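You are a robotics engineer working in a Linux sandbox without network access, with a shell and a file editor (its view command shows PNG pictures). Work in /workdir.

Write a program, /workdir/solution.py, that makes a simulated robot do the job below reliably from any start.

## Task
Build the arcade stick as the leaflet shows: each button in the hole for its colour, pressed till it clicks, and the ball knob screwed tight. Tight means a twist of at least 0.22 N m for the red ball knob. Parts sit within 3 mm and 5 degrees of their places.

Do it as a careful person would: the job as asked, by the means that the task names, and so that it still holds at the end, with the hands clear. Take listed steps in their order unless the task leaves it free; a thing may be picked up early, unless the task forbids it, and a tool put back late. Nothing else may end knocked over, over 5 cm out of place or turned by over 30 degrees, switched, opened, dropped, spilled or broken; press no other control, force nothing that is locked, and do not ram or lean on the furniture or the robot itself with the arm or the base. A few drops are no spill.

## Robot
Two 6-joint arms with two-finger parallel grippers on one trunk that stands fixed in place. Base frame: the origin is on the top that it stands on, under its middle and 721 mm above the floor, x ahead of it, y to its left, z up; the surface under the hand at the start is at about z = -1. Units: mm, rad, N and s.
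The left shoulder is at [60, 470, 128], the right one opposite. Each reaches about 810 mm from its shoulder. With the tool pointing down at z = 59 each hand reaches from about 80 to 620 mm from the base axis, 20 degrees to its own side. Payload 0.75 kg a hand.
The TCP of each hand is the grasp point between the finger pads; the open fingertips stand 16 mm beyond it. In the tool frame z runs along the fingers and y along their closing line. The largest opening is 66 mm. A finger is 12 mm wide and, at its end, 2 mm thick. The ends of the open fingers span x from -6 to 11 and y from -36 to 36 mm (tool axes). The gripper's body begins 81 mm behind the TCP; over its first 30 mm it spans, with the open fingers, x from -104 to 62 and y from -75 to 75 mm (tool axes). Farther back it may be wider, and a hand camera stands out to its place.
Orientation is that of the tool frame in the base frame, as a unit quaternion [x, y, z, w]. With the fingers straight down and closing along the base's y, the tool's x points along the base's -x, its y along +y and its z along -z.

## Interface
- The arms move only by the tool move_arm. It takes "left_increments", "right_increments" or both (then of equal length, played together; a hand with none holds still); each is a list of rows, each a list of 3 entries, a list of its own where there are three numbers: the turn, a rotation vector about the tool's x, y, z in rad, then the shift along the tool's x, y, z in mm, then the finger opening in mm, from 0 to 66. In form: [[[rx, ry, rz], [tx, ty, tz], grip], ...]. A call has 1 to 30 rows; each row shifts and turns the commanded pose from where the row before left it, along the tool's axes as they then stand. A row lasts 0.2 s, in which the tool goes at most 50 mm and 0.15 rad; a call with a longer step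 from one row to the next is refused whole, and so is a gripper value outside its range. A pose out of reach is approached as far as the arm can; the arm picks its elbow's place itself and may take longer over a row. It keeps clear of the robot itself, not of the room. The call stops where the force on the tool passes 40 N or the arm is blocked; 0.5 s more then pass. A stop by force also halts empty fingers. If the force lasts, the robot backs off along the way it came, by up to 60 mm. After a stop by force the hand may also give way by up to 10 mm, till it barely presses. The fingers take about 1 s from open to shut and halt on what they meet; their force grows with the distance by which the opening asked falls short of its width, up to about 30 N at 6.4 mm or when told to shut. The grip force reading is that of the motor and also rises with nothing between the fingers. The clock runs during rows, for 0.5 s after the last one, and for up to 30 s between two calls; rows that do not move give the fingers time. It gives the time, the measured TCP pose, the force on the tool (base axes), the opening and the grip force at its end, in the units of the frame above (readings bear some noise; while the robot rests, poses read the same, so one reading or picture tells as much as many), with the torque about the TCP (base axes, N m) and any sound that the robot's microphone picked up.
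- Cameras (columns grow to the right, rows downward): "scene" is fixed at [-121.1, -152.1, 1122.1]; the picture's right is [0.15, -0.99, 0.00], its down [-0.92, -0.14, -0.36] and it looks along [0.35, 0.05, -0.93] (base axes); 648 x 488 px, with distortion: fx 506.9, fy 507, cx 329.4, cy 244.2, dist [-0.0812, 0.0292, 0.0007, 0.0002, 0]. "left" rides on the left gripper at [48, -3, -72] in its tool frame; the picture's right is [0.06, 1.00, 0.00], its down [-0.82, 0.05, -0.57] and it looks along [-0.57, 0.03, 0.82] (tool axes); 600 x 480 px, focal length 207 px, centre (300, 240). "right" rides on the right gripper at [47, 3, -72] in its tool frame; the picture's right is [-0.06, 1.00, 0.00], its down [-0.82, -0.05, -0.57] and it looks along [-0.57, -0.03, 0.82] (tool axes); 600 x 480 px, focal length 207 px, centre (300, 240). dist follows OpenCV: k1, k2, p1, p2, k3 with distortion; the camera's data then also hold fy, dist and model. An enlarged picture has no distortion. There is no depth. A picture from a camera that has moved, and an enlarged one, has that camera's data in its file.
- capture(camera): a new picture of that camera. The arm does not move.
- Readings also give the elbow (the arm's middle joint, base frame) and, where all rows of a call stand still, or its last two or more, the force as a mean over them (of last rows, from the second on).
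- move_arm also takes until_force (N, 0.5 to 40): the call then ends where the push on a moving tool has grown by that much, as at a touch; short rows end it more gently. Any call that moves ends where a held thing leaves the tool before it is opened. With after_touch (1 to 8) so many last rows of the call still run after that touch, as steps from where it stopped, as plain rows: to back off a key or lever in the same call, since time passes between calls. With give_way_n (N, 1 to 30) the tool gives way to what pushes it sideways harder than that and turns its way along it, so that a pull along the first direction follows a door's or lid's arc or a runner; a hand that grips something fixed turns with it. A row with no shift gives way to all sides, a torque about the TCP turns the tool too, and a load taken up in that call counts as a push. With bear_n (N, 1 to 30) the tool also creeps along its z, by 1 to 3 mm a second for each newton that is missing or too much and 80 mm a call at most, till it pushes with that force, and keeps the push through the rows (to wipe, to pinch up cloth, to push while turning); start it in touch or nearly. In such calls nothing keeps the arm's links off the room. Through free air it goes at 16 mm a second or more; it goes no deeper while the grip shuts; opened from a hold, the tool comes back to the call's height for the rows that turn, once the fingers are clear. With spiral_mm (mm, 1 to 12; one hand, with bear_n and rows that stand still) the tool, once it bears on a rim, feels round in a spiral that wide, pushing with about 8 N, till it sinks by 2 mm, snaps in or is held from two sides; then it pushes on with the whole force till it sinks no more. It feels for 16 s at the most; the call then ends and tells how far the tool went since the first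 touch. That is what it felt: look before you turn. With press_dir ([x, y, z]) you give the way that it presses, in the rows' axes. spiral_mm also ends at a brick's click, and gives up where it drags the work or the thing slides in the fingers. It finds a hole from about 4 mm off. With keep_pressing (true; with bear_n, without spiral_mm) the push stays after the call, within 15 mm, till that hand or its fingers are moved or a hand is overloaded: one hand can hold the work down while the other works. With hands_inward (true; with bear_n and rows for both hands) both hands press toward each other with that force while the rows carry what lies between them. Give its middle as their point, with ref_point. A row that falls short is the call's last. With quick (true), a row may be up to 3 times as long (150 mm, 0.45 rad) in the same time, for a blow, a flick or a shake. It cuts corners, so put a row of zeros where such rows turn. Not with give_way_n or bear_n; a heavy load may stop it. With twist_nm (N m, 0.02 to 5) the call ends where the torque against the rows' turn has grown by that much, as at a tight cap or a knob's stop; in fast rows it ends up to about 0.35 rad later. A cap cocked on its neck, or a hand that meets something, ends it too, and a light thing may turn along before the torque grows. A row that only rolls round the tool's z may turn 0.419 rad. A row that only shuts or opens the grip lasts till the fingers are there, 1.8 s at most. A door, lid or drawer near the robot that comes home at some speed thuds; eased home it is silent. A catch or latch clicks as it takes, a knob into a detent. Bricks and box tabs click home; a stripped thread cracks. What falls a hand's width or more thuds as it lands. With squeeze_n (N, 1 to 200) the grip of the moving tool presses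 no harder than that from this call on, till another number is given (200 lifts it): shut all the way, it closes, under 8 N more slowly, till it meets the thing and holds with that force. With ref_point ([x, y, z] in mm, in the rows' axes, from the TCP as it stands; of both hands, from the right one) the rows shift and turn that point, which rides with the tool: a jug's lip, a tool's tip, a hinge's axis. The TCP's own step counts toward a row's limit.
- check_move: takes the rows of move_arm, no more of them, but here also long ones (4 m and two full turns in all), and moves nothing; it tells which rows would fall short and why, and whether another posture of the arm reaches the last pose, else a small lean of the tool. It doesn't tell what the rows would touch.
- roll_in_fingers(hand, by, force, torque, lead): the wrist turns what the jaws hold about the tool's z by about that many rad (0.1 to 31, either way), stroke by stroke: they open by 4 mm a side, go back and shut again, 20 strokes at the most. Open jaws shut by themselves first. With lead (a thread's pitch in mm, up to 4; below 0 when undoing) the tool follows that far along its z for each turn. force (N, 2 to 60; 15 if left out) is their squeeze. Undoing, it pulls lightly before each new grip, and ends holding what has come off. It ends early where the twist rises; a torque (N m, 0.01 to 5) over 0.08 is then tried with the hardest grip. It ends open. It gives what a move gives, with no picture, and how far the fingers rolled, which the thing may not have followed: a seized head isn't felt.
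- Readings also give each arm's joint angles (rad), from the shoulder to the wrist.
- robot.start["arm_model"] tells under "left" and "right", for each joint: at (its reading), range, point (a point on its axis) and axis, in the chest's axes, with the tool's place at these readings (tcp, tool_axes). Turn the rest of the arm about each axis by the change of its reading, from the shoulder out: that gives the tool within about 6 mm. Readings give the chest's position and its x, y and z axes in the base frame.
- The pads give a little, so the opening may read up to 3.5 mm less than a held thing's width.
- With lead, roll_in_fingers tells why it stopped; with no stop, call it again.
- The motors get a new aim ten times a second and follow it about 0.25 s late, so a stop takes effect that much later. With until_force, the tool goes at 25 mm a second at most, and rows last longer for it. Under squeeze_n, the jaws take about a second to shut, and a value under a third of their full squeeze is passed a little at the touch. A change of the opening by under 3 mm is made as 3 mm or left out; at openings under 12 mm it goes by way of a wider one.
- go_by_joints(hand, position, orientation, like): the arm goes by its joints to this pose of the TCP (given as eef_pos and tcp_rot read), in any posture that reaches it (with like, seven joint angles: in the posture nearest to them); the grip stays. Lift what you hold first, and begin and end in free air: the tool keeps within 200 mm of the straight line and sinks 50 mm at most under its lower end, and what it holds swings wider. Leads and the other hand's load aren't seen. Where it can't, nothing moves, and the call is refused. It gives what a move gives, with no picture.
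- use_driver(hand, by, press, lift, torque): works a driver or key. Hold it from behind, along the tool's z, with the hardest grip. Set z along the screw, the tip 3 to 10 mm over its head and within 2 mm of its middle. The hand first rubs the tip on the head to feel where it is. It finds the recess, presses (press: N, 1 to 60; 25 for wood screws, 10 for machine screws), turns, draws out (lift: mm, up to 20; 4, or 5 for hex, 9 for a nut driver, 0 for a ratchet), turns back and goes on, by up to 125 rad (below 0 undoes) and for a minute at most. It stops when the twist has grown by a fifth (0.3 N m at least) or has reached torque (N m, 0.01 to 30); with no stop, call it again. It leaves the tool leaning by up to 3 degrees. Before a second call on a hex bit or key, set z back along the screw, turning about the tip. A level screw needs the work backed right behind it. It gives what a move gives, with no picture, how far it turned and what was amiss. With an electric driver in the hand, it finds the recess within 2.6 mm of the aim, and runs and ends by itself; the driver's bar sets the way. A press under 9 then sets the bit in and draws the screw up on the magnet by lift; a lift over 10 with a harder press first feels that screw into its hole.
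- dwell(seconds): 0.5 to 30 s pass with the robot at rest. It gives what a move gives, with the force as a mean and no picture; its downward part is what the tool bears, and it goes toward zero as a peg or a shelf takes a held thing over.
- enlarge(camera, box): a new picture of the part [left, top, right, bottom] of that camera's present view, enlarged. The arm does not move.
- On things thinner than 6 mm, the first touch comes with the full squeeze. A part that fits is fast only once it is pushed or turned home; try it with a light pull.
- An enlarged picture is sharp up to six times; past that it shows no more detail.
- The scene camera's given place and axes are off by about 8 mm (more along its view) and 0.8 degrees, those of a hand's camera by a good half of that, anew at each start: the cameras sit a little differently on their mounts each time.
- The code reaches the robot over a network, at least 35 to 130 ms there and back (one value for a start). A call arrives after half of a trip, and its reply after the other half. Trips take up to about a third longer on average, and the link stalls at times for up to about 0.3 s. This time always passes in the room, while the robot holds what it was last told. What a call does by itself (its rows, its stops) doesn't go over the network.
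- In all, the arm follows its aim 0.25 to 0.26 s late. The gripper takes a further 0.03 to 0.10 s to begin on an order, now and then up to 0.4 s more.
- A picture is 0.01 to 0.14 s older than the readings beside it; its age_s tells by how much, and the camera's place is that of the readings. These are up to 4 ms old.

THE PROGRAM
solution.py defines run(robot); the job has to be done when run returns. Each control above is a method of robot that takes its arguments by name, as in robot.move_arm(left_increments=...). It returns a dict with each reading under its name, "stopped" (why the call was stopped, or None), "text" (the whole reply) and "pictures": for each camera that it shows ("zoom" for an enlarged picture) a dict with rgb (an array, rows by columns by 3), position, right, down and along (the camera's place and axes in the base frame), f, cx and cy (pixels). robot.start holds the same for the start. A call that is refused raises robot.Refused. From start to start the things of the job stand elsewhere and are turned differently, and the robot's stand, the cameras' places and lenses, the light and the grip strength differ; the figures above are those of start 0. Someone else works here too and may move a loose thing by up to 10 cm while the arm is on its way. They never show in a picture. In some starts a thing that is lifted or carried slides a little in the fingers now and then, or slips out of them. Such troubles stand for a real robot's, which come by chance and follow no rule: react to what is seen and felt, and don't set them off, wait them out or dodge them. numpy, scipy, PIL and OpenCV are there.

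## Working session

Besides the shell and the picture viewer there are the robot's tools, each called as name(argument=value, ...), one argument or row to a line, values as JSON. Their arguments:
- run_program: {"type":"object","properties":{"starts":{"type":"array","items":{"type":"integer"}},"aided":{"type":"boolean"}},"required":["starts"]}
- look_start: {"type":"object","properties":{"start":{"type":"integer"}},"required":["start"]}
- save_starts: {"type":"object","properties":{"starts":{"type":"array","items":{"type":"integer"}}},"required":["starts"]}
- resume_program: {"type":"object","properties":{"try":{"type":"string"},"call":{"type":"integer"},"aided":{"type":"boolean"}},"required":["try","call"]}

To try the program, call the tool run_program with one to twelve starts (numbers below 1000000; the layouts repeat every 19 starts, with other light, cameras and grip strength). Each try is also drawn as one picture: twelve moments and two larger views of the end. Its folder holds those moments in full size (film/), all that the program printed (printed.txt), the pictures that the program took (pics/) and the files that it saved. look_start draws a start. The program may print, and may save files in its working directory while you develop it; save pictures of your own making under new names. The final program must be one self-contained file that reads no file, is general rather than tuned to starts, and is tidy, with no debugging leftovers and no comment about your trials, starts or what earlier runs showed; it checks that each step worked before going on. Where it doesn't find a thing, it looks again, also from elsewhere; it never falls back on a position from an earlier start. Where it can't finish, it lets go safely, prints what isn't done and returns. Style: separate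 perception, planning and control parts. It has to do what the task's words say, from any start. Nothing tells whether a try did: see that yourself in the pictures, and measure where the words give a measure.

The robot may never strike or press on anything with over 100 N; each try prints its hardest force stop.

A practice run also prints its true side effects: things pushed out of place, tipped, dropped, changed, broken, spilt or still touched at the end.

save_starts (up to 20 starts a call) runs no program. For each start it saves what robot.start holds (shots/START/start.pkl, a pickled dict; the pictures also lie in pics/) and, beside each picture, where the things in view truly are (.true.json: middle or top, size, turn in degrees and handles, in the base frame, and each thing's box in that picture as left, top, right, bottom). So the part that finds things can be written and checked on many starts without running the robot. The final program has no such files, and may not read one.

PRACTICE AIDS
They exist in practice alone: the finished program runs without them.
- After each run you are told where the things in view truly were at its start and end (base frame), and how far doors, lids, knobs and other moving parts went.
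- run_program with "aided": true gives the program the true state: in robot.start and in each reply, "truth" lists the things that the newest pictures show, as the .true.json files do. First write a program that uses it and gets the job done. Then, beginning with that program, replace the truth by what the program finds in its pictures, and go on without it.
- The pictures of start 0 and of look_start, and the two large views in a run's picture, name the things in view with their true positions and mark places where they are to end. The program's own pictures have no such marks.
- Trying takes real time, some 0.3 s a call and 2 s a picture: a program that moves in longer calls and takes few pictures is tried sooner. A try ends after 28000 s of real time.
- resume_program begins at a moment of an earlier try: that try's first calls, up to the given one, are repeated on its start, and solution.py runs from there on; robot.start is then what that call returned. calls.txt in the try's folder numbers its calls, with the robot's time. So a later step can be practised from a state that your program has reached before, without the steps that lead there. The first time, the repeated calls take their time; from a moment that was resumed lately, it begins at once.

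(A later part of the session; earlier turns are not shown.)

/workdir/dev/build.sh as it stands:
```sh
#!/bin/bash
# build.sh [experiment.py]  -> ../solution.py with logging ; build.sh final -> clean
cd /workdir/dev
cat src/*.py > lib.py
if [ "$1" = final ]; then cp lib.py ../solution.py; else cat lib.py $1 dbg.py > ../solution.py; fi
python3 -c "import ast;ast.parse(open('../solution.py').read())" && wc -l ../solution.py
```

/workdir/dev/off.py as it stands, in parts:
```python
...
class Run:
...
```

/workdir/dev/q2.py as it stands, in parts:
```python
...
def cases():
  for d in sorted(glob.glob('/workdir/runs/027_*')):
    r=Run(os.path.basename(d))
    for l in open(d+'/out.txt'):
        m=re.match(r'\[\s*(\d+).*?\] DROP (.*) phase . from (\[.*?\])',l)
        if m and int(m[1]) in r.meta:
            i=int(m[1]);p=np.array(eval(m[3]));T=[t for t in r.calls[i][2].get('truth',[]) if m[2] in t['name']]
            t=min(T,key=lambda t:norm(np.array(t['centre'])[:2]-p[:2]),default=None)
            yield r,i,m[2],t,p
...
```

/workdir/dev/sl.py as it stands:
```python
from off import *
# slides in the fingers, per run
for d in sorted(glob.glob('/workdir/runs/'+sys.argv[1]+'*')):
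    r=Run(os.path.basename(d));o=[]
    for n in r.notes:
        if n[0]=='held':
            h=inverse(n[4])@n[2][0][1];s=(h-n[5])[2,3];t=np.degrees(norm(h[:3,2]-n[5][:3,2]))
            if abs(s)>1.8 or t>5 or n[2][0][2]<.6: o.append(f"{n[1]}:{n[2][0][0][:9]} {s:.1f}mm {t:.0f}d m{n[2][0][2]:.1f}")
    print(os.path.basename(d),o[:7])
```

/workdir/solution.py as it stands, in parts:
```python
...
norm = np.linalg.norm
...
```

run_program(
  starts=[19,25,30,36,37,29,38,41],
  aided=true,
)

```text
start 19: the program ran to its end; ended at 797 s after 678 calls; force stops 0; side effects: none; picture: runs/028_start19/film.png
truly, at the start (base frame, mm): arcade stick case middle [302.0, 5.0, 43.0], turned -71.0 degrees; wrist rest middle [321.0, 312.0, 14.0], turned -79.0 degrees; dust washer middle [260.0, 252.0, 15.0], turned -79.0 degrees; shaft sleeve middle [250.0, 304.0, 21.0], turned -79.0 degrees; small white button middle [172.0, 260.0, 22.0], turned -79.0 degrees; small black button middle [154.0, 350.0, 22.0], turned -79.0 degrees; small black button middle [180.0, 216.0, 22.0], turned -79.0 degrees; small white button middle [163.0, 305.0, 22.0], turned -79.0 degrees; large red button middle [344.0, -356.0, 22.0], turned -79.0 degrees; large yellow button middle [250.0, -251.0, 22.0], turned -79.0 degrees; large blue button middle [404.0, -283.0, 22.0], turned -79.0 degrees; large green button middle [273.0, -370.0, 22.0], turned -79.0 degrees; large blue button middle [321.0, -237.0, 22.0], turned -79.0 degrees; large green button middle [392.0, -223.0, 22.0], turned -79.0 degrees; large red button middle [261.0, -310.0, 22.0], turned -79.0 degrees; large yellow button middle [333.0, -296.0, 22.0], turned -79.0 degrees
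truly, at the end (base frame, mm): arcade stick case middle [302.0, 5.0, 43.0], turned -71.0 degrees; wrist rest middle [248.0, -59.0, 52.0], turned -71.0 degrees; dust washer middle [273.0, 88.0, 46.0], turned -73.0 degrees; shaft sleeve middle [274.0, 88.0, 62.0], turned -70.0 degrees; small white button middle [365.0, 39.0, 41.0], turned -51.0 degrees; small black button middle [389.0, -33.0, 41.0], turned -117.0 degrees; small black button middle [377.0, 3.0, 41.0], turned -59.0 degrees; small white button middle [402.0, -69.0, 41.0], turned -85.0 degrees; large red button middle [306.0, -60.0, 41.0], turned -82.0 degrees; large yellow button middle [333.0, -8.0, 41.0], turned -60.0 degrees; large blue button middle [270.0, 12.0, 41.0], turned -92.0 degrees; large green button middle [293.0, -22.0, 41.0], turned -163.0 degrees; large blue button middle [346.0, -46.0, 41.0], turned -55.0 degrees; large green button middle [353.0, -86.0, 41.0], turned -83.0 degrees; large red button middle [309.0, 26.0, 41.0], turned -55.0 degrees; large yellow button middle [314.0, -99.0, 41.0], turned -96.0 degrees
The arcade stick is built.
calls 679 sim 797.2 real 1138 cpu 33

start 25: the program ran to its end; ended at 807 s after 678 calls; force stops 0; side effects: none; picture: runs/028_start25/film.png
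truly, at the start (base frame, mm): arcade stick case middle [261.0, 31.0, 36.0], turned -114.0 degrees; wrist rest middle [396.0, 338.0, 6.0], turned -98.0 degrees; dust washer middle [318.0, 301.0, 7.0], turned -98.0 degrees; shaft sleeve middle [326.0, 353.0, 13.0], turned -98.0 degrees; small white button middle [237.0, 338.0, 15.0], turned -98.0 degrees; small black button middle [250.0, 429.0, 15.0], turned -98.0 degrees; small black button middle [230.0, 293.0, 15.0], turned -98.0 degrees; small white button middle [244.0, 384.0, 15.0], turned -98.0 degrees; large red button middle [172.0, -293.0, 15.0], turned -100.0 degrees; large yellow button middle [121.0, -166.0, 15.0], turned -100.0 degrees; large blue button middle [254.0, -249.0, 15.0], turned -100.0 degrees; large green button middle [100.0, -280.0, 15.0], turned -100.0 degrees; large blue button middle [193.0, -179.0, 15.0], turned -100.0 degrees; large green button middle [265.0, -192.0, 15.0], turned -100.0 degrees; large red button middle [111.0, -223.0, 15.0], turned -100.0 degrees; large yellow button middle [183.0, -236.0, 15.0], turned -100.0 degrees
truly, at the end (base frame, mm): arcade stick case middle [261.0, 31.0, 36.0], turned -114.0 degrees; wrist rest middle [178.0, 21.0, 45.0], turned -113.0 degrees; dust washer middle [296.0, 112.0, 39.0], turned -70.0 degrees; shaft sleeve middle [296.0, 112.0, 55.0], turned -88.0 degrees; small white button middle [331.0, 14.0, 34.0], turned -91.0 degrees; small black button middle [300.0, -57.0, 34.0], turned -91.0 degrees; small black button middle [315.0, -21.0, 34.0], turned -103.0 degrees; small white button middle [285.0, -92.0, 34.0], turned -174.0 degrees; large red button middle [220.0, -20.0, 34.0], turned -69.0 degrees; large yellow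 button middle [275.0, 0.0, 34.0], turned -94.0 degrees; large blue button middle [242.0, 59.0, 34.0], turned -58.0 degrees; large green button middle [236.0, 17.0, 34.0], turned -80.0 degrees; large blue button middle [259.0, -37.0, 34.0], turned -122.0 degrees; large green button middle [238.0, -71.0, 34.0], turned -108.0 degrees; large red button middle [280.0, 42.0, 34.0], turned -133.0 degrees; large yellow button middle [199.0, -54.0, 34.0], turned -162.0 degrees
The arcade stick is built.
calls 679 sim 806.5 real 1165 cpu 33

start 30: the program ran to its end; ended at 797 s after 617 calls; force stops 0; side effects: none; picture: runs/028_start30/film.png
truly, at the start (base frame, mm): arcade stick case middle [224.0, 53.0, 41.0], turned -89.0 degrees; wrist rest middle [395.0, 308.0, 11.0], turned -110.0 degrees; dust washer middle [309.0, 287.0, 12.0], turned -110.0 degrees; shaft sleeve middle [327.0, 338.0, 18.0], turned -110.0 degrees; small white button middle [235.0, 341.0, 19.0], turned -110.0 degrees; small black button middle [267.0, 429.0, 19.0], turned -110.0 degrees; small black button middle [219.0, 297.0, 19.0], turned -110.0 degrees; small white button middle [251.0, 385.0, 19.0], turned -110.0 degrees; large red button middle [133.0, -290.0, 19.0], turned -103.0 degrees; large yellow button middle [91.0, -156.0, 19.0], turned -103.0 degrees; large blue button middle [215.0, -248.0, 19.0], turned -103.0 degrees; large green button middle [64.0, -274.0, 19.0], turned -103.0 degrees; large blue button middle [160.0, -173.0, 19.0], turned -103.0 degrees; large green button middle [229.0, -189.0, 19.0], turned -103.0 degrees; large red button middle [77.0, -215.0, 19.0], turned -103.0 degrees; large yellow button middle [146.0, -231.0, 19.0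], turned -103.0 degrees
truly, at the end (base frame, mm): arcade stick case middle [223.0, 54.0, 41.0], turned -89.0 degrees; wrist rest middle [150.0, 8.0, 50.0], turned -88.0 degrees; dust washer middle [221.0, 144.0, 44.0], turned -48.0 degrees; shaft sleeve middle [221.0, 144.0, 61.0], turned -107.0 degrees; small white button middle [295.0, 67.0, 39.0], turned -103.0 degrees; small black button middle [297.0, -11.0, 39.0], turned -101.0 degrees; small black button middle [296.0, 28.0, 39.0], turned -104.0 degrees; small white button middle [298.0, -50.0, 39.0], turned -140.0 degrees; large red button middle [207.0, -11.0, 39.0], turned -129.0 degrees; large yellow button middle [249.0, 31.0, 39.0], turned -68.0 degrees; large blue button middle [194.0, 71.0, 39.0], turned -142.0 degrees; large green button middle [206.0, 30.0, 39.0], turned -58.0 degrees; large blue button middle [250.0, -10.0, 39.0], turned -127.0 degrees; large green button middle [246.0, -51.0, 39.0], turned -126.0 degrees; large red button middle [237.0, 72.0, 39.0], turned -118.0 degrees; large yellow button middle [203.0, -52.0, 39.0], turned -152.0 degrees
The arcade stick is built.
calls 618 sim 796.5 real 1121 cpu 31

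start 36: the program ran to its end; ended at 789 s after 624 calls; force stops 0; side effects: none; picture: runs/028_start36/film.png
truly, at the start (base frame, mm): arcade stick case middle [268.0, 23.0, 43.0], turned -72.0 degrees; wrist rest middle [306.0, 296.0, 15.0], turned -78.0 degrees; dust washer middle [248.0, 237.0, 15.0], turned -78.0 degrees; shaft sleeve middle [238.0, 286.0, 21.0], turned -78.0 degrees; small white button middle [162.0, 243.0, 22.0], turned -78.0 degrees; small black button middle [144.0, 330.0, 22.0], turned -78.0 degrees; small black button middle [171.0, 199.0, 22.0], turned -78.0 degrees; small white button middle [153.0, 286.0, 22.0], turned -78.0 degrees; large red button middle [340.0, -374.0, 22.0], turned -78.0 degrees; large yellow button middle [245.0, -265.0, 22.0], turned -78.0 degrees; large blue button middle [395.0, -297.0, 22.0], turned -78.0 degrees; large green button middle [272.0, -389.0, 22.0], turned -78.0 degrees; large blue button middle [313.0, -250.0, 22.0], turned -78.0 degrees; large green button middle [382.0, -235.0, 22.0], turned -78.0 degrees; large red button middle [258.0, -327.0, 22.0], turned -78.0 degrees; large yellow button middle [327.0, -312.0, 22.0], turned -78.0 degrees
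truly, at the end (base frame, mm): arcade stick case middle [268.0, 24.0, 43.0], turned -72.0 degrees; wrist rest middle [214.0, -38.0, 51.0], turned -72.0 degrees; dust washer middle [241.0, 105.0, 46.0], turned -70.0 degrees; shaft sleeve middle [242.0, 104.0, 62.0], turned -66.0 degrees; small white button middle [329.0, 55.0, 41.0], turned -49.0 degrees; small black button middle [352.0, -15.0, 41.0], turned -78.0 degrees; small black button middle [341.0, 20.0, 41.0], turned -60.0 degrees; small white button middle [363.0, -50.0, 41.0], turned -3.0 degrees; large red button middle [270.0, -40.0, 41.0], turned -82.0 degrees; large yellow button middle [297.0, 10.0, 41.0], turned -62.0 degrees; large blue button middle [236.0, 31.0, 41.0], turned -94.0 degrees; large green button middle [259.0, -3.0, 41.0], turned -141.0 degrees; large blue button middle [309.0, -27.0, 41.0], turned -78.0 degrees; large green button middle [316.0, -66.0, 41.0], turned -76.0 degrees; large red button middle [275.0, 43.0, 41.0], turned -57.0 degrees; large yellow button middle [277.0, -78.0, 41.0], turned -87.0 degrees
The arcade stick is built.
calls 625 sim 788.5 real 1124 cpu 33

start 37: the program ran to its end; ended at 903 s after 728 calls; force stops 0; side effects: none; picture: runs/028_start37/film.png
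truly, at the start (base frame, mm): arcade stick case middle [213.0, -23.0, 40.0], turned -95.0 degrees; wrist rest middle [254.0, 273.0, 11.0], turned -77.0 degrees; dust washer middle [196.0, 210.0, 12.0], turned -77.0 degrees; shaft sleeve middle [184.0, 261.0, 17.0], turned -77.0 degrees; small white button middle [107.0, 214.0, 19.0], turned -77.0 degrees; small black button middle [86.0, 303.0, 19.0], turned -77.0 degrees; small black button middle [117.0, 170.0, 19.0], turned -77.0 degrees; small white button middle [96.0, 259.0, 19.0], turned -77.0 degrees; large red button middle [305.0, -392.0, 19.0], turned -77.0 degrees; large yellow button middle [207.0, -295.0, 19.0], turned -77.0 degrees; large blue button middle [363.0, -318.0, 19.0], turned -77.0 degrees; large green button middle [234.0, -409.0, 19.0], turned -77.0 degrees; large blue button middle [278.0, -278.0, 19.0], turned -77.0 degrees; large green button middle [349.0, -261.0, 19.0], turned -77.0 degrees; large red button middle [220.0, -352.0, 19.0], turned -77.0 degrees; large yellow button middle [291.0, -335.0, 19.0], turned -77.0 degrees
truly, at the end (base frame, mm): arcade stick case middle [213.0, -23.0, 40.0], turned -95.0 degrees; wrist rest middle [137.0, -60.0, 49.0], turned -95.0 degrees; dust washer middle [219.0, 64.0, 43.0], turned -10.0 degrees; shaft sleeve middle [220.0, 64.0, 59.0], turned -63.0 degrees; small white button middle [284.0, -18.0, 38.0], turned -41.0 degrees; small black button middle [278.0, -93.0, 38.0], turned -41.0 degrees; small black button middle [281.0, -55.0, 38.0], turned -34.0 degrees; small white button middle [275.0, -131.0, 38.0], turned 28.0 degrees; large red button middle [191.0, -84.0, 38.0], turned -102.0 degrees; large yellow button middle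 [236.0, -48.0, 38.0], turned -69.0 degrees; large blue button middle [186.0, -4.0, 38.0], turned -121.0 degrees; large green button middle [194.0, -45.0, 38.0], turned -154.0 degrees; large blue button middle [232.0, -88.0, 38.0], turned -72.0 degrees; large green button middle [223.0, -127.0, 38.0], turned -67.0 degrees; large red button middle [227.0, -7.0, 38.0], turned -54.0 degrees; large yellow button middle [182.0, -124.0, 38.0], turned -106.0 degrees
The arcade stick is built.
calls 729 sim 902.6 real 1223 cpu 34

start 29: the program ran to its end; ended at 834 s after 661 calls; force stops 0; side effects: none; picture: runs/028_start29/film.png
truly, at the start (base frame, mm): arcade stick case middle [338.0, 29.0, 42.0], turned -57.0 degrees; wrist rest middle [384.0, 337.0, 11.0], turned -81.0 degrees; dust washer middle [318.0, 275.0, 12.0], turned -81.0 degrees; shaft sleeve middle [309.0, 330.0, 19.0], turned -81.0 degrees; small white button middle [225.0, 286.0, 20.0], turned -81.0 degrees; small black button middle [210.0, 381.0, 20.0], turned -81.0 degrees; small black button middle [233.0, 239.0, 20.0], turned -81.0 degrees; small white button middle [217.0, 334.0, 20.0], turned -81.0 degrees; large red button middle [384.0, -336.0, 20.0], turned -81.0 degrees; large yellow button middle [295.0, -221.0, 20.0], turned -81.0 degrees; large blue button middle [442.0, -262.0, 20.0], turned -81.0 degrees; large green button middle [315.0, -347.0, 20.0], turned -81.0 degrees; large blue button middle [363.0, -210.0, 20.0], turned -81.0 degrees; large green button middle [432.0, -198.0, 20.0], turned -81.0 degrees; large red button middle [305.0, -284.0, 20.0], turned -81.0 degrees; large yellow button middle [374.0, -273.0, 20.0], turned -81.0 degrees
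truly, at the end (base frame, mm): arcade stick case middle [338.0, 29.0, 42.0], turned -57.0 degrees; wrist rest middle [299.0, -49.0, 51.0], turned -57.0 degrees; dust washer middle [289.0, 107.0, 45.0], turned -91.0 degrees; shaft sleeve middle [289.0, 106.0, 62.0], turned -72.0 degrees; small white button middle [394.0, 79.0, 40.0], turned -51.0 degrees; small black button middle [437.0, 12.0, 40.0], turned -109.0 degrees; small black button middle [415.0, 46.0, 40.0], turned -67.0 degrees; small white button middle [459.0, -21.0, 40.0], turned -79.0 degrees; large red button middle [359.0, -36.0, 40.0], turned -78.0 degrees; large yellow button middle [373.0, 23.0, 40.0], turned -60.0 degrees; large blue button middle [303.0, 28.0, 40.0], turned -85.0 degrees; large green button middle [336.0, -1.0, 40.0], turned -147.0 degrees; large blue button middle [396.0, -12.0, 40.0], turned -57.0 degrees; large green button middle [413.0, -51.0, 40.0], turned -69.0 degrees; large red button middle [340.0, 52.0, 40.0], turned -66.0 degrees; large yellow button middle [376.0, -74.0, 40.0], turned -81.0 degrees
The arcade stick is built.
calls 662 sim 834.3 real 1116 cpu 33

start 38: the program ran to its end; ended at 842 s after 670 calls; force stops 0; side effects: none; picture: runs/028_start38/film.png
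truly, at the start (base frame, mm): arcade stick case middle [302.0, 5.0, 43.0], turned -71.0 degrees; wrist rest middle [321.0, 312.0, 14.0], turned -79.0 degrees; dust washer middle [260.0, 252.0, 15.0], turned -79.0 degrees; shaft sleeve middle [250.0, 304.0, 21.0], turned -79.0 degrees; small white button middle [172.0, 260.0, 22.0], turned -79.0 degrees; small black button middle [154.0, 350.0, 22.0], turned -79.0 degrees; small black button middle [180.0, 216.0, 22.0], turned -79.0 degrees; small white button middle [163.0, 305.0, 22.0], turned -79.0 degrees; large red button middle [344.0, -356.0, 22.0], turned -79.0 degrees; large yellow button middle [250.0, -251.0, 22.0], turned -79.0 degrees; large blue button middle [404.0, -283.0, 22.0], turned -79.0 degrees; large green button middle [273.0, -370.0, 22.0], turned -79.0 degrees; large blue button middle [321.0, -237.0, 22.0], turned -79.0 degrees; large green button middle [392.0, -223.0, 22.0], turned -79.0 degrees; large red button middle [261.0, -310.0, 22.0], turned -79.0 degrees; large yellow button middle [333.0, -296.0, 22.0], turned -79.0 degrees
truly, at the end (base frame, mm): arcade stick case middle [302.0, 5.0, 43.0], turned -71.0 degrees; wrist rest middle [248.0, -58.0, 52.0], turned -71.0 degrees; dust washer middle [273.0, 88.0, 46.0], turned -73.0 degrees; shaft sleeve middle [274.0, 88.0, 62.0], turned -73.0 degrees; small white button middle [365.0, 39.0, 41.0], turned -52.0 degrees; small black button middle [389.0, -33.0, 41.0], turned -117.0 degrees; small black button middle [377.0, 3.0, 41.0], turned -40.0 degrees; small white button middle [401.0, -69.0, 41.0], turned -75.0 degrees; large red button middle [306.0, -59.0, 41.0], turned -82.0 degrees; large yellow button middle [333.0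, -8.0, 41.0], turned -60.0 degrees; large blue button middle [269.0, 12.0, 41.0], turned -91.0 degrees; large green button middle [293.0, -22.0, 41.0], turned -162.0 degrees; large blue button middle [345.0, -46.0, 41.0], turned -85.0 degrees; large green button middle [353.0, -85.0, 41.0], turned -83.0 degrees; large red button middle [309.0, 26.0, 41.0], turned -55.0 degrees; large yellow button middle [313.0, -99.0, 41.0], turned -96.0 degrees
The arcade stick is built.
calls 671 sim 842.0 real 1171 cpu 33

start 41: the program ran to its end; ended at 853 s after 714 calls; force stops 0; side effects: none; picture: runs/028_start41/film.png
truly, at the start (base frame, mm): arcade stick case middle [285.0, -60.0, 43.0], turned -82.0 degrees; wrist rest middle [327.0, 250.0, 12.0], turned -86.0 degrees; dust washer middle [256.0, 195.0, 13.0], turned -86.0 degrees; shaft sleeve middle [252.0, 249.0, 19.0], turned -86.0 degrees; small white button middle [164.0, 214.0, 21.0], turned -86.0 degrees; small black button middle [157.0, 310.0, 21.0], turned -86.0 degrees; small black button middle [167.0, 166.0, 21.0], turned -86.0 degrees; small white button middle [161.0, 262.0, 21.0], turned -86.0 degrees; large red button middle [358.0, -408.0, 21.0], turned -79.0 degrees; large yellow button middle [255.0, -301.0, 21.0], turned -79.0 degrees; large blue button middle [426.0, -332.0, 21.0], turned -79.0 degrees; large green button middle [278.0, -423.0, 21.0], turned -79.0 degrees; large blue button middle [334.0, -286.0, 21.0], turned -79.0 degrees; large green button middle [414.0, -271.0, 21.0], turned -79.0 degrees; large red button middle [266.0, -362.0, 21.0], turned -79.0 degrees; large yellow button middle [346.0, -347.0, 21.0], turned -79.0 degrees
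truly, at the end (base frame, mm): arcade stick case middle [284.0, -59.0, 43.0], turned -82.0 degrees; wrist rest middle [216.0, -114.0, 52.0], turned -82.0 degrees; dust washer middle [272.0, 32.0, 46.0], turned -36.0 degrees; shaft sleeve middle [272.0, 32.0, 63.0], turned -72.0 degrees; small white button middle [356.0, -38.0, 41.0], turned -68.0 degrees; small black button middle [367.0, -117.0, 41.0], turned -91.0 degrees; small black button middle [361.0, -77.0, 41.0], turned -106.0 degrees; small white button middle [372.0, -156.0, 41.0], turned -92.0 degrees; large red button middle [275.0, -127.0, 41.0], turned -84.0 degrees; large yellow button middle [313.0, -80.0, 41.0], turned -63.0 degrees; large blue button middle [252.0, -45.0, 41.0], turned -104.0 degrees; large green button middle [270.0, -85.0, 41.0], turned -161.0 degrees; large blue button middle [319.0, -121.0, 41.0], turned -90.0 degrees; large green button middle [319.0, -163.0, 41.0], turned -89.0 degrees; large red button middle [296.0, -40.0, 41.0], turned -66.0 degrees; large yellow button middle [275.0, -169.0, 41.0], turned -89.0 degrees
The arcade stick is built.
calls 715 sim 852.7 real 1176 cpu 35
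```

```bash
cd /workdir/dev && cp -r src src_028 && ./build.sh final && cp ../solution.py good_028.py; cat > st.py <<'E'
from off import *
import re,collections
M=collections.defaultdict(list);H=collections.Counter();tw=[];F=[]
for pat in sys.argv[1:]:
  for d in sorted(glob.glob(f'/workdir/runs/{pat}_*')):
    r=Run(os.path.basename(d))
    for n in r.notes:
        if n[0] in('fitted','loose','held'): M[n[0],n[2][0][0].replace(' button','').replace('large ','')].append(n[2][0][2])
    for c in r.calls:
        if c[2].get('heard'): H[str(c[2]['heard'])]+=1
    t=[float(x) for x in re.findall(r'spin 0.07 twist (\S+)',open(d+'/out.txt').read())]
    if t: tw.append(max(t))
    F.append(max(norm(c[2][s+'_force']) for c in r.calls for s in('left','right') if s+'_force' in c[2]))
for w in('loose','held','fitted'): print(w,'; '.join(f'{k[1]} {len(v)}: '+'/'.join(f'{x:.2f}' for x in np.percentile(v,[0,10,50])) for k,v in sorted(M.items()) if k[0]==w))
print(H);print('twist',sorted(tw));print('force',np.sort(F).round())
E
python3 st.py 025 028; python3 sl.py 028; python3 sl.py 020; ./lg 028_start19 0 999 'spin|fitted' | tail -22 | cut -c1-90
```

```text
1846 ../solution.py
loose ball knob 17: 1.00/1.00/1.00; blue 38: 0.76/0.83/0.93; dust washer 17: 0.91/0.91/0.94; green 41: 0.00/0.70/0.93; red 38: 0.66/0.91/0.99; shaft sleeve 17: 1.00/1.00/1.00; small black 61: 0.00/0.82/0.91; small white 56: 0.00/1.00/1.00; wrist rest 24: 0.32/0.56/0.90; yellow 38: 0.96/1.00/1.00
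held ball knob 51: 0.77/0.83/0.94; blue 76: 0.67/0.97/1.00; dust washer 34: 0.94/0.98/1.00; green 76: 0.64/0.77/0.96; red 77: 0.81/0.95/0.98; shaft sleeve 34: 0.93/0.96/1.00; small black 105: 0.70/0.89/0.96; small white 110: 0.55/0.86/0.96; wrist rest 43: 0.75/0.79/0.93; yellow 76: 0.49/0.76/0.95
fitted ball knob 183: 0.97/1.00/1.00; blue 4: 0.75/0.75/0.78; dust washer 17: 0.76/0.83/0.86; green 6: 0.75/0.75/0.79; red 5: 0.35/0.52/0.82; shaft sleeve 17: 0.98/1.00/1.00; small black 4: 0.63/0.63/0.63; small white 10: 0.73/0.74/0.78; wrist rest 17: 0.70/0.72/0.83; yellow 2: 0.83/0.83/0.85
Counter({'snap': 229, 'pop': 2})
twist [0.41, 0.42, 0.43, 0.43, 0.44, 0.45, 0.45, 0.46, 0.46, 0.48, 0.52, 0.54, 0.54, 0.55, 0.55, 0.61, 0.63]
force [18. 21. 23. 23. 23. 23. 23. 24. 24. 24. 25. 26. 26. 27. 27. 28. 28. 30. 31. 35.]
028_start19 []
028_start25 ['117:small bla -1.9mm 1d m0.9']
028_start29 []
028_start30 []
028_start36 []
028_start37 ['363:large blu 3.7mm 0d m1.0', '494:wrist res 5.1mm 1d m1.0']
028_start38 []
028_start41 ['286:large yel -0.1mm 2d m0.6', '448:large yel -0.3mm 0d m0.5']
020_start20 []
020_start5 ['351:large gre 2.9mm 0d m1.0', '451:wrist res 2.9mm 0d m0.9', '492:wrist res 3.7mm 0d m0.9', '561:wrist res 2.2mm 0d m0.9']
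627 spin 0.07 twist 0.04 F [-0,2,0] 28.1 tip [3,1.6,30.9] 
628 spin 0.07 twist 0.1 F [-0,2,1] 28.1 tip [3.1,1.4,30.8] 
629 spin 0.07 twist 0.04 F [-1,3,1] 28.1 tip [3.2,1.1,30.8] 
633 fitted 633 1.0 [-0.1,-0.2,1.5,0,-0,0]
634 spin -4.21 twist -0.02 F [0,-1,-3] 47.2 tip [0.6,-4,46.8] 
639 spin 4.0 twist 0.06 F [-0,-0,1] 28.1 tip [2.7,2,30.2] 
641 spin 0.07 twist 0.04 F [-1,1,0] 27.7 tip [2.8,1.7,30.2] 
642 spin 0.07 twist 0.03 F [-0,1,-0] 27.7 tip [2.9,1.6,30.2] 
643 spin 0.07 twist 0.06 F [0,1,0] 27.7 tip [3,1.3,30.2] 
647 fitted 647 1.0 [0,-0.3,1,0,0,0]
648 spin -4.21 twist -0.01 F [3,-5,-0] 47.5 tip [1,-4.2,48.9] 
653 spin 4.0 twist 0.09 F [1,1,0] 28.1 tip [3.1,1.7,29.4] 
655 spin 0.07 twist 0.07 F [-0,2,-0] 27.7 tip [3.2,1.5,29.4] 
656 spin 0.07 twist 0.04 F [2,-2,1] 27.7 tip [3.3,1.3,29.3] 
657 spin 0.07 twist 0.04 F [2,-1,0] 27.7 tip [3.4,1,29.3] 
661 fitted 661 1.0 [-0.1,-0.2,0.3,0,-0,0]
662 spin -4.21 twist 0.03 F [3,-5,-1] 47.5 tip [1.1,-4.4,48.2] 
667 spin 4.0 twist 0.03 F [3,-2,1] 27.7 tip [4.2,3,26.7] 
669 spin 0.07 twist 0.23 F [4,-3,-0] 27.4 tip [4.8,3,26.7] 
670 spin 0.07 twist 0.38 F [2,2,0] 27.4 tip [5.8,2.8,26.7] 
671 spin 0.07 twist 0.46 F [2,2,-0] 27.7 tip [6.6,2.7,26.5] 
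675 fitted 675 1.0 [-0,-0.2,0.3,0,-0,0]
```

```bash
cd /workdir/dev && grep -l "'pop'" ../runs/02[58]*/out.txt; for f in $(grep -l "'pop'" ../runs/02[58]*/out.txt); do grep -B7 -A5 "'pop'" $f | cut -c1-130; done; python3 - <<'E'
from off import *
for d in sorted(glob.glob(f'/workdir/runs/02*')):
    try: r=Run(os.path.basename(d))
    except Exception: continue
    for i,c in enumerate(r.calls):
        if c[2].get('heard') and c[2]['heard']!='snap' and '027' not in d: print(os.path.basename(d),i,c[0],c[2]['heard'])
E
./lg 028_start37 355 372 | cut -c1-120
```

```text
../runs/025_start32/out.txt
../runs/025_start35/out.txt
[  73   98.6]   down 6.8 err [-1.0, -0.3, -0.5] F [1.0, -1.0, 3.0] foot [-1.0, -0.3, 2.0] 
[  74   99.6]   move l [359.0, 15.0, 86.0] err [0.7, -0.2, -2.0] F [0.0, -1.0, -2.0] foot [0.6, 0.0, 15.6] 
[  75  100.7]   down 6.5 err [-0.5, 1.0, 8.2] F [1.0, -2.0, 2.0] foot [-0.5, 1.0, 10.7] 
[  76  101.9]   down 8.2 err [0.0, 0.6, -1.6] F [1.0, -1.0, 2.0] foot [0.0, 0.6, 0.9] 
[  77  103.0]   down 5.9 err [-0.5, 0.5, 0.9] F [2.0, -3.0, 2.0] foot [-0.5, 0.5, -4.1] 
[  78  104.2]   down 14.6 err [-0.4, 0.1, 1.2] F [3.0, -3.0, 10.0] foot [-0.4, 0.1, -17.5] 
[  80  107.1]   press 22 True F [-4.3, 6.8, 16.7] foot [-0.6, 0.1, -18.1] {'heard': 'snap'}
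[  81  108.0]   relax F [-7.6, 10.9, -2.8] tip [-0.1, 1.0, 4.1] {'heard': 'pop'}
[  82  109.6]   open 32.8 33.1 0.0 tip [-0.1, 1.1, 4.8] 
[  83  111.1]   move l [359.0, 14.0, 87.0] err [0.5, 0.0, -2.6] F [-0.0, 0.0, -4.0] tip [0.4, 1.2, 34.2] 
[  83  111.1] === STEP 1 small black button ck 83
[  83  111.1] take left [199.0, 234.3, -8.8] heading -79.5 lean 0.0
[  85  115.5]   move l [199.0, 231.0, 61.0] err [-0.5, 0.4, 0.6] F [0.0, -0.0, 3.0]  
[ 106  137.5]   move l [345.0, -9.0, 93.0] err [0.1, -0.5, 1.4] F [-1.0, 2.0, -3.0] foot [0.1, -0.6, 18.9] 
[ 107  138.5]   down 5.5 err [-0.3, 0.1, 9.3] F [9.0, -12.0, 1.0] foot [-0.3, 0.1, 11.8] 
[ 108  139.5]   down 4.7 err [-0.0, 0.8, 7.3] F [8.0, -11.0, 1.0] foot [-0.0, 0.8, 9.8] 
[ 109  140.5]   down 7.3 err [0.3, 0.3, 0.6] F [7.0, -11.0, 2.0] foot [0.3, 0.3, 3.1] 
[ 110  141.7]   down 8.1 err [0.5, 0.4, -2.1] F [4.0, -6.0, 2.0] foot [0.5, 0.4, -7.1] 
[ 111  142.9]   down 11.7 err [0.2, 0.5, 0.7] F [1.0, -2.0, 5.0] foot [0.2, 0.5, -18.1] 
[ 113  145.7]   press 22 True F [-3.3, 5.1, 14.5] foot [0.3, 0.1, -19.4] {'heard': 'snap'}
[ 114  146.5]   relax F [-5.5, 10.0, 9.9] tip [-0.0, -0.1, 0.7] {'heard': 'pop'}
[ 115  147.7]   open 33.0 33.3 0.1 tip [0.0, -0.4, 1.4] 
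[ 116  149.1]   move l [345.0, -8.0, 85.0] err [-0.4, 0.4, -3.9] F [-0.0, -0.0, -3.0] tip [-0.5, 0.1, 29.5] 
[ 116  149.1] === STEP 2 small black button ck 116
[ 116  149.1] take left [118.2, 301.7, 1.4] heading -0.9 lean 0.2
[ 118  154.5]   move l [118.0, 301.0, 72.0] err [-0.6, -0.2, -0.5] F [0.0, 0.0, 3.0]  
020_start20 327 move_arm pop
025_start32 81 move_arm pop
025_start35 114 move_arm pop
355 down 6.5 err [0.4,0.9,13.3] F [1,1,4]  
356 down 6.7 err [0.5,0.3,6] F [1,1,3]  
357 down 6.0 err [-0.1,-0.8,1.2] F [1,1,2]  
358 down 1.2 err [-0.5,-0.8,-0.7] F [2,1,3]  
359 open 0.0 30.2 33.0  
360 move r [361,-313,75] err [-0.1,1.5,1.7] F [0,0,-4]  
361 held 361 1.0 waist [3.1,-0.1,11.9] tilt [-0,-0.2] open 30.2
362 move r [183,-7,93] err [-1.4,-3.8,-4] F [-2,-8,-0] foot [-1.6,-4.3,16.1] 
363 held 363 1.0 waist [3.1,-0.1,15.6] tilt [0.1,-0.1] open 30.1
364 case 364 (291,275,[0.5,-0.4,-0.2,0.7,-0.6,-0.6])
365 move r [183,-5,98] err [-0.5,-1.3,-0.8] F [-0,-1,-3] foot [-0.5,-1.4,17.7] 
366 down 5.1 err [-1.1,-2.8,11.5] F [1,2,2] foot [-1.1,-2.8,14] 
367 down 5.8 err [-0.3,-1.5,6.1] F [1,1,2] foot [-0.3,-1.5,8.6] 
368 down 6.1 err [-0.3,0.2,-0.2] F [0,1,2] foot [-0.3,0.2,2.3] 
369 down 7.3 err [-0.1,-0.4,1.2] F [0,3,4] foot [-0.1,-0.4,-3.8] 
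370 down 1.2 err [0.3,0.2,-1.1] F [0,1,3] foot [0.3,0.2,-6.1] 
371 down 12.9 err [0.6,0.5,1.2] F [-1,2,7] foot [0.6,0.5,-17.8] 
```

```bash
cd /workdir/dev; ls ../runs/027_start19/film | tail -4; python3 - <<'E'
import cv2,glob,numpy as np,re
ims=[cv2.imread(f'/workdir/runs/027_start{s}/film.png')[600:,40:600] for s in (19,21,28,30)]
cv2.imwrite('t.png',np.vstack([np.hstack(ims[:2]),np.hstack(ims[2:])]))
for d in sorted(glob.glob('/workdir/runs/02[58]_*')):
    s=open(d+'/out.txt').read();s=s[s.rfind('spin 4.0'):]
    print(re.findall(r'twist (\S+)',s),end=' ')
E
```

```text
08_264s.png
09_331s.png
10_411s.png
11_494s.png
[] ['0.04', '0.1', '0.11', '0.17', '0.24', '0.28', '0.34', '0.36', '0.3', '0.27', '0.17', '0.27', '0.45'] ['0.33', '0.44'] [] ['0.25', '0.55'] ['0.24', '0.33', '0.28', '0.28', '0.21', '0.18', '0.28', '0.43'] [] ['0.16', '0.34', '0.23', '0.39', '0.52'] ['0.15', '0.45'] ['0.26', '0.61'] ['0.08', '0.28', '0.42'] ['0.2', '0.48'] ['0.03', '0.23', '0.38', '0.46'] ['0.21', '0.41'] ['0.26', '0.54'] ['0.11', '0.17', '0.37', '0.55'] ['0.08', '0.15', '0.19', '0.31', '0.41', '0.46'] ['0.21', '0.35', '0.23', '0.24', '0.4', '0.54'] ['0.22', '0.43'] ['0.24', '0.63'] 
```

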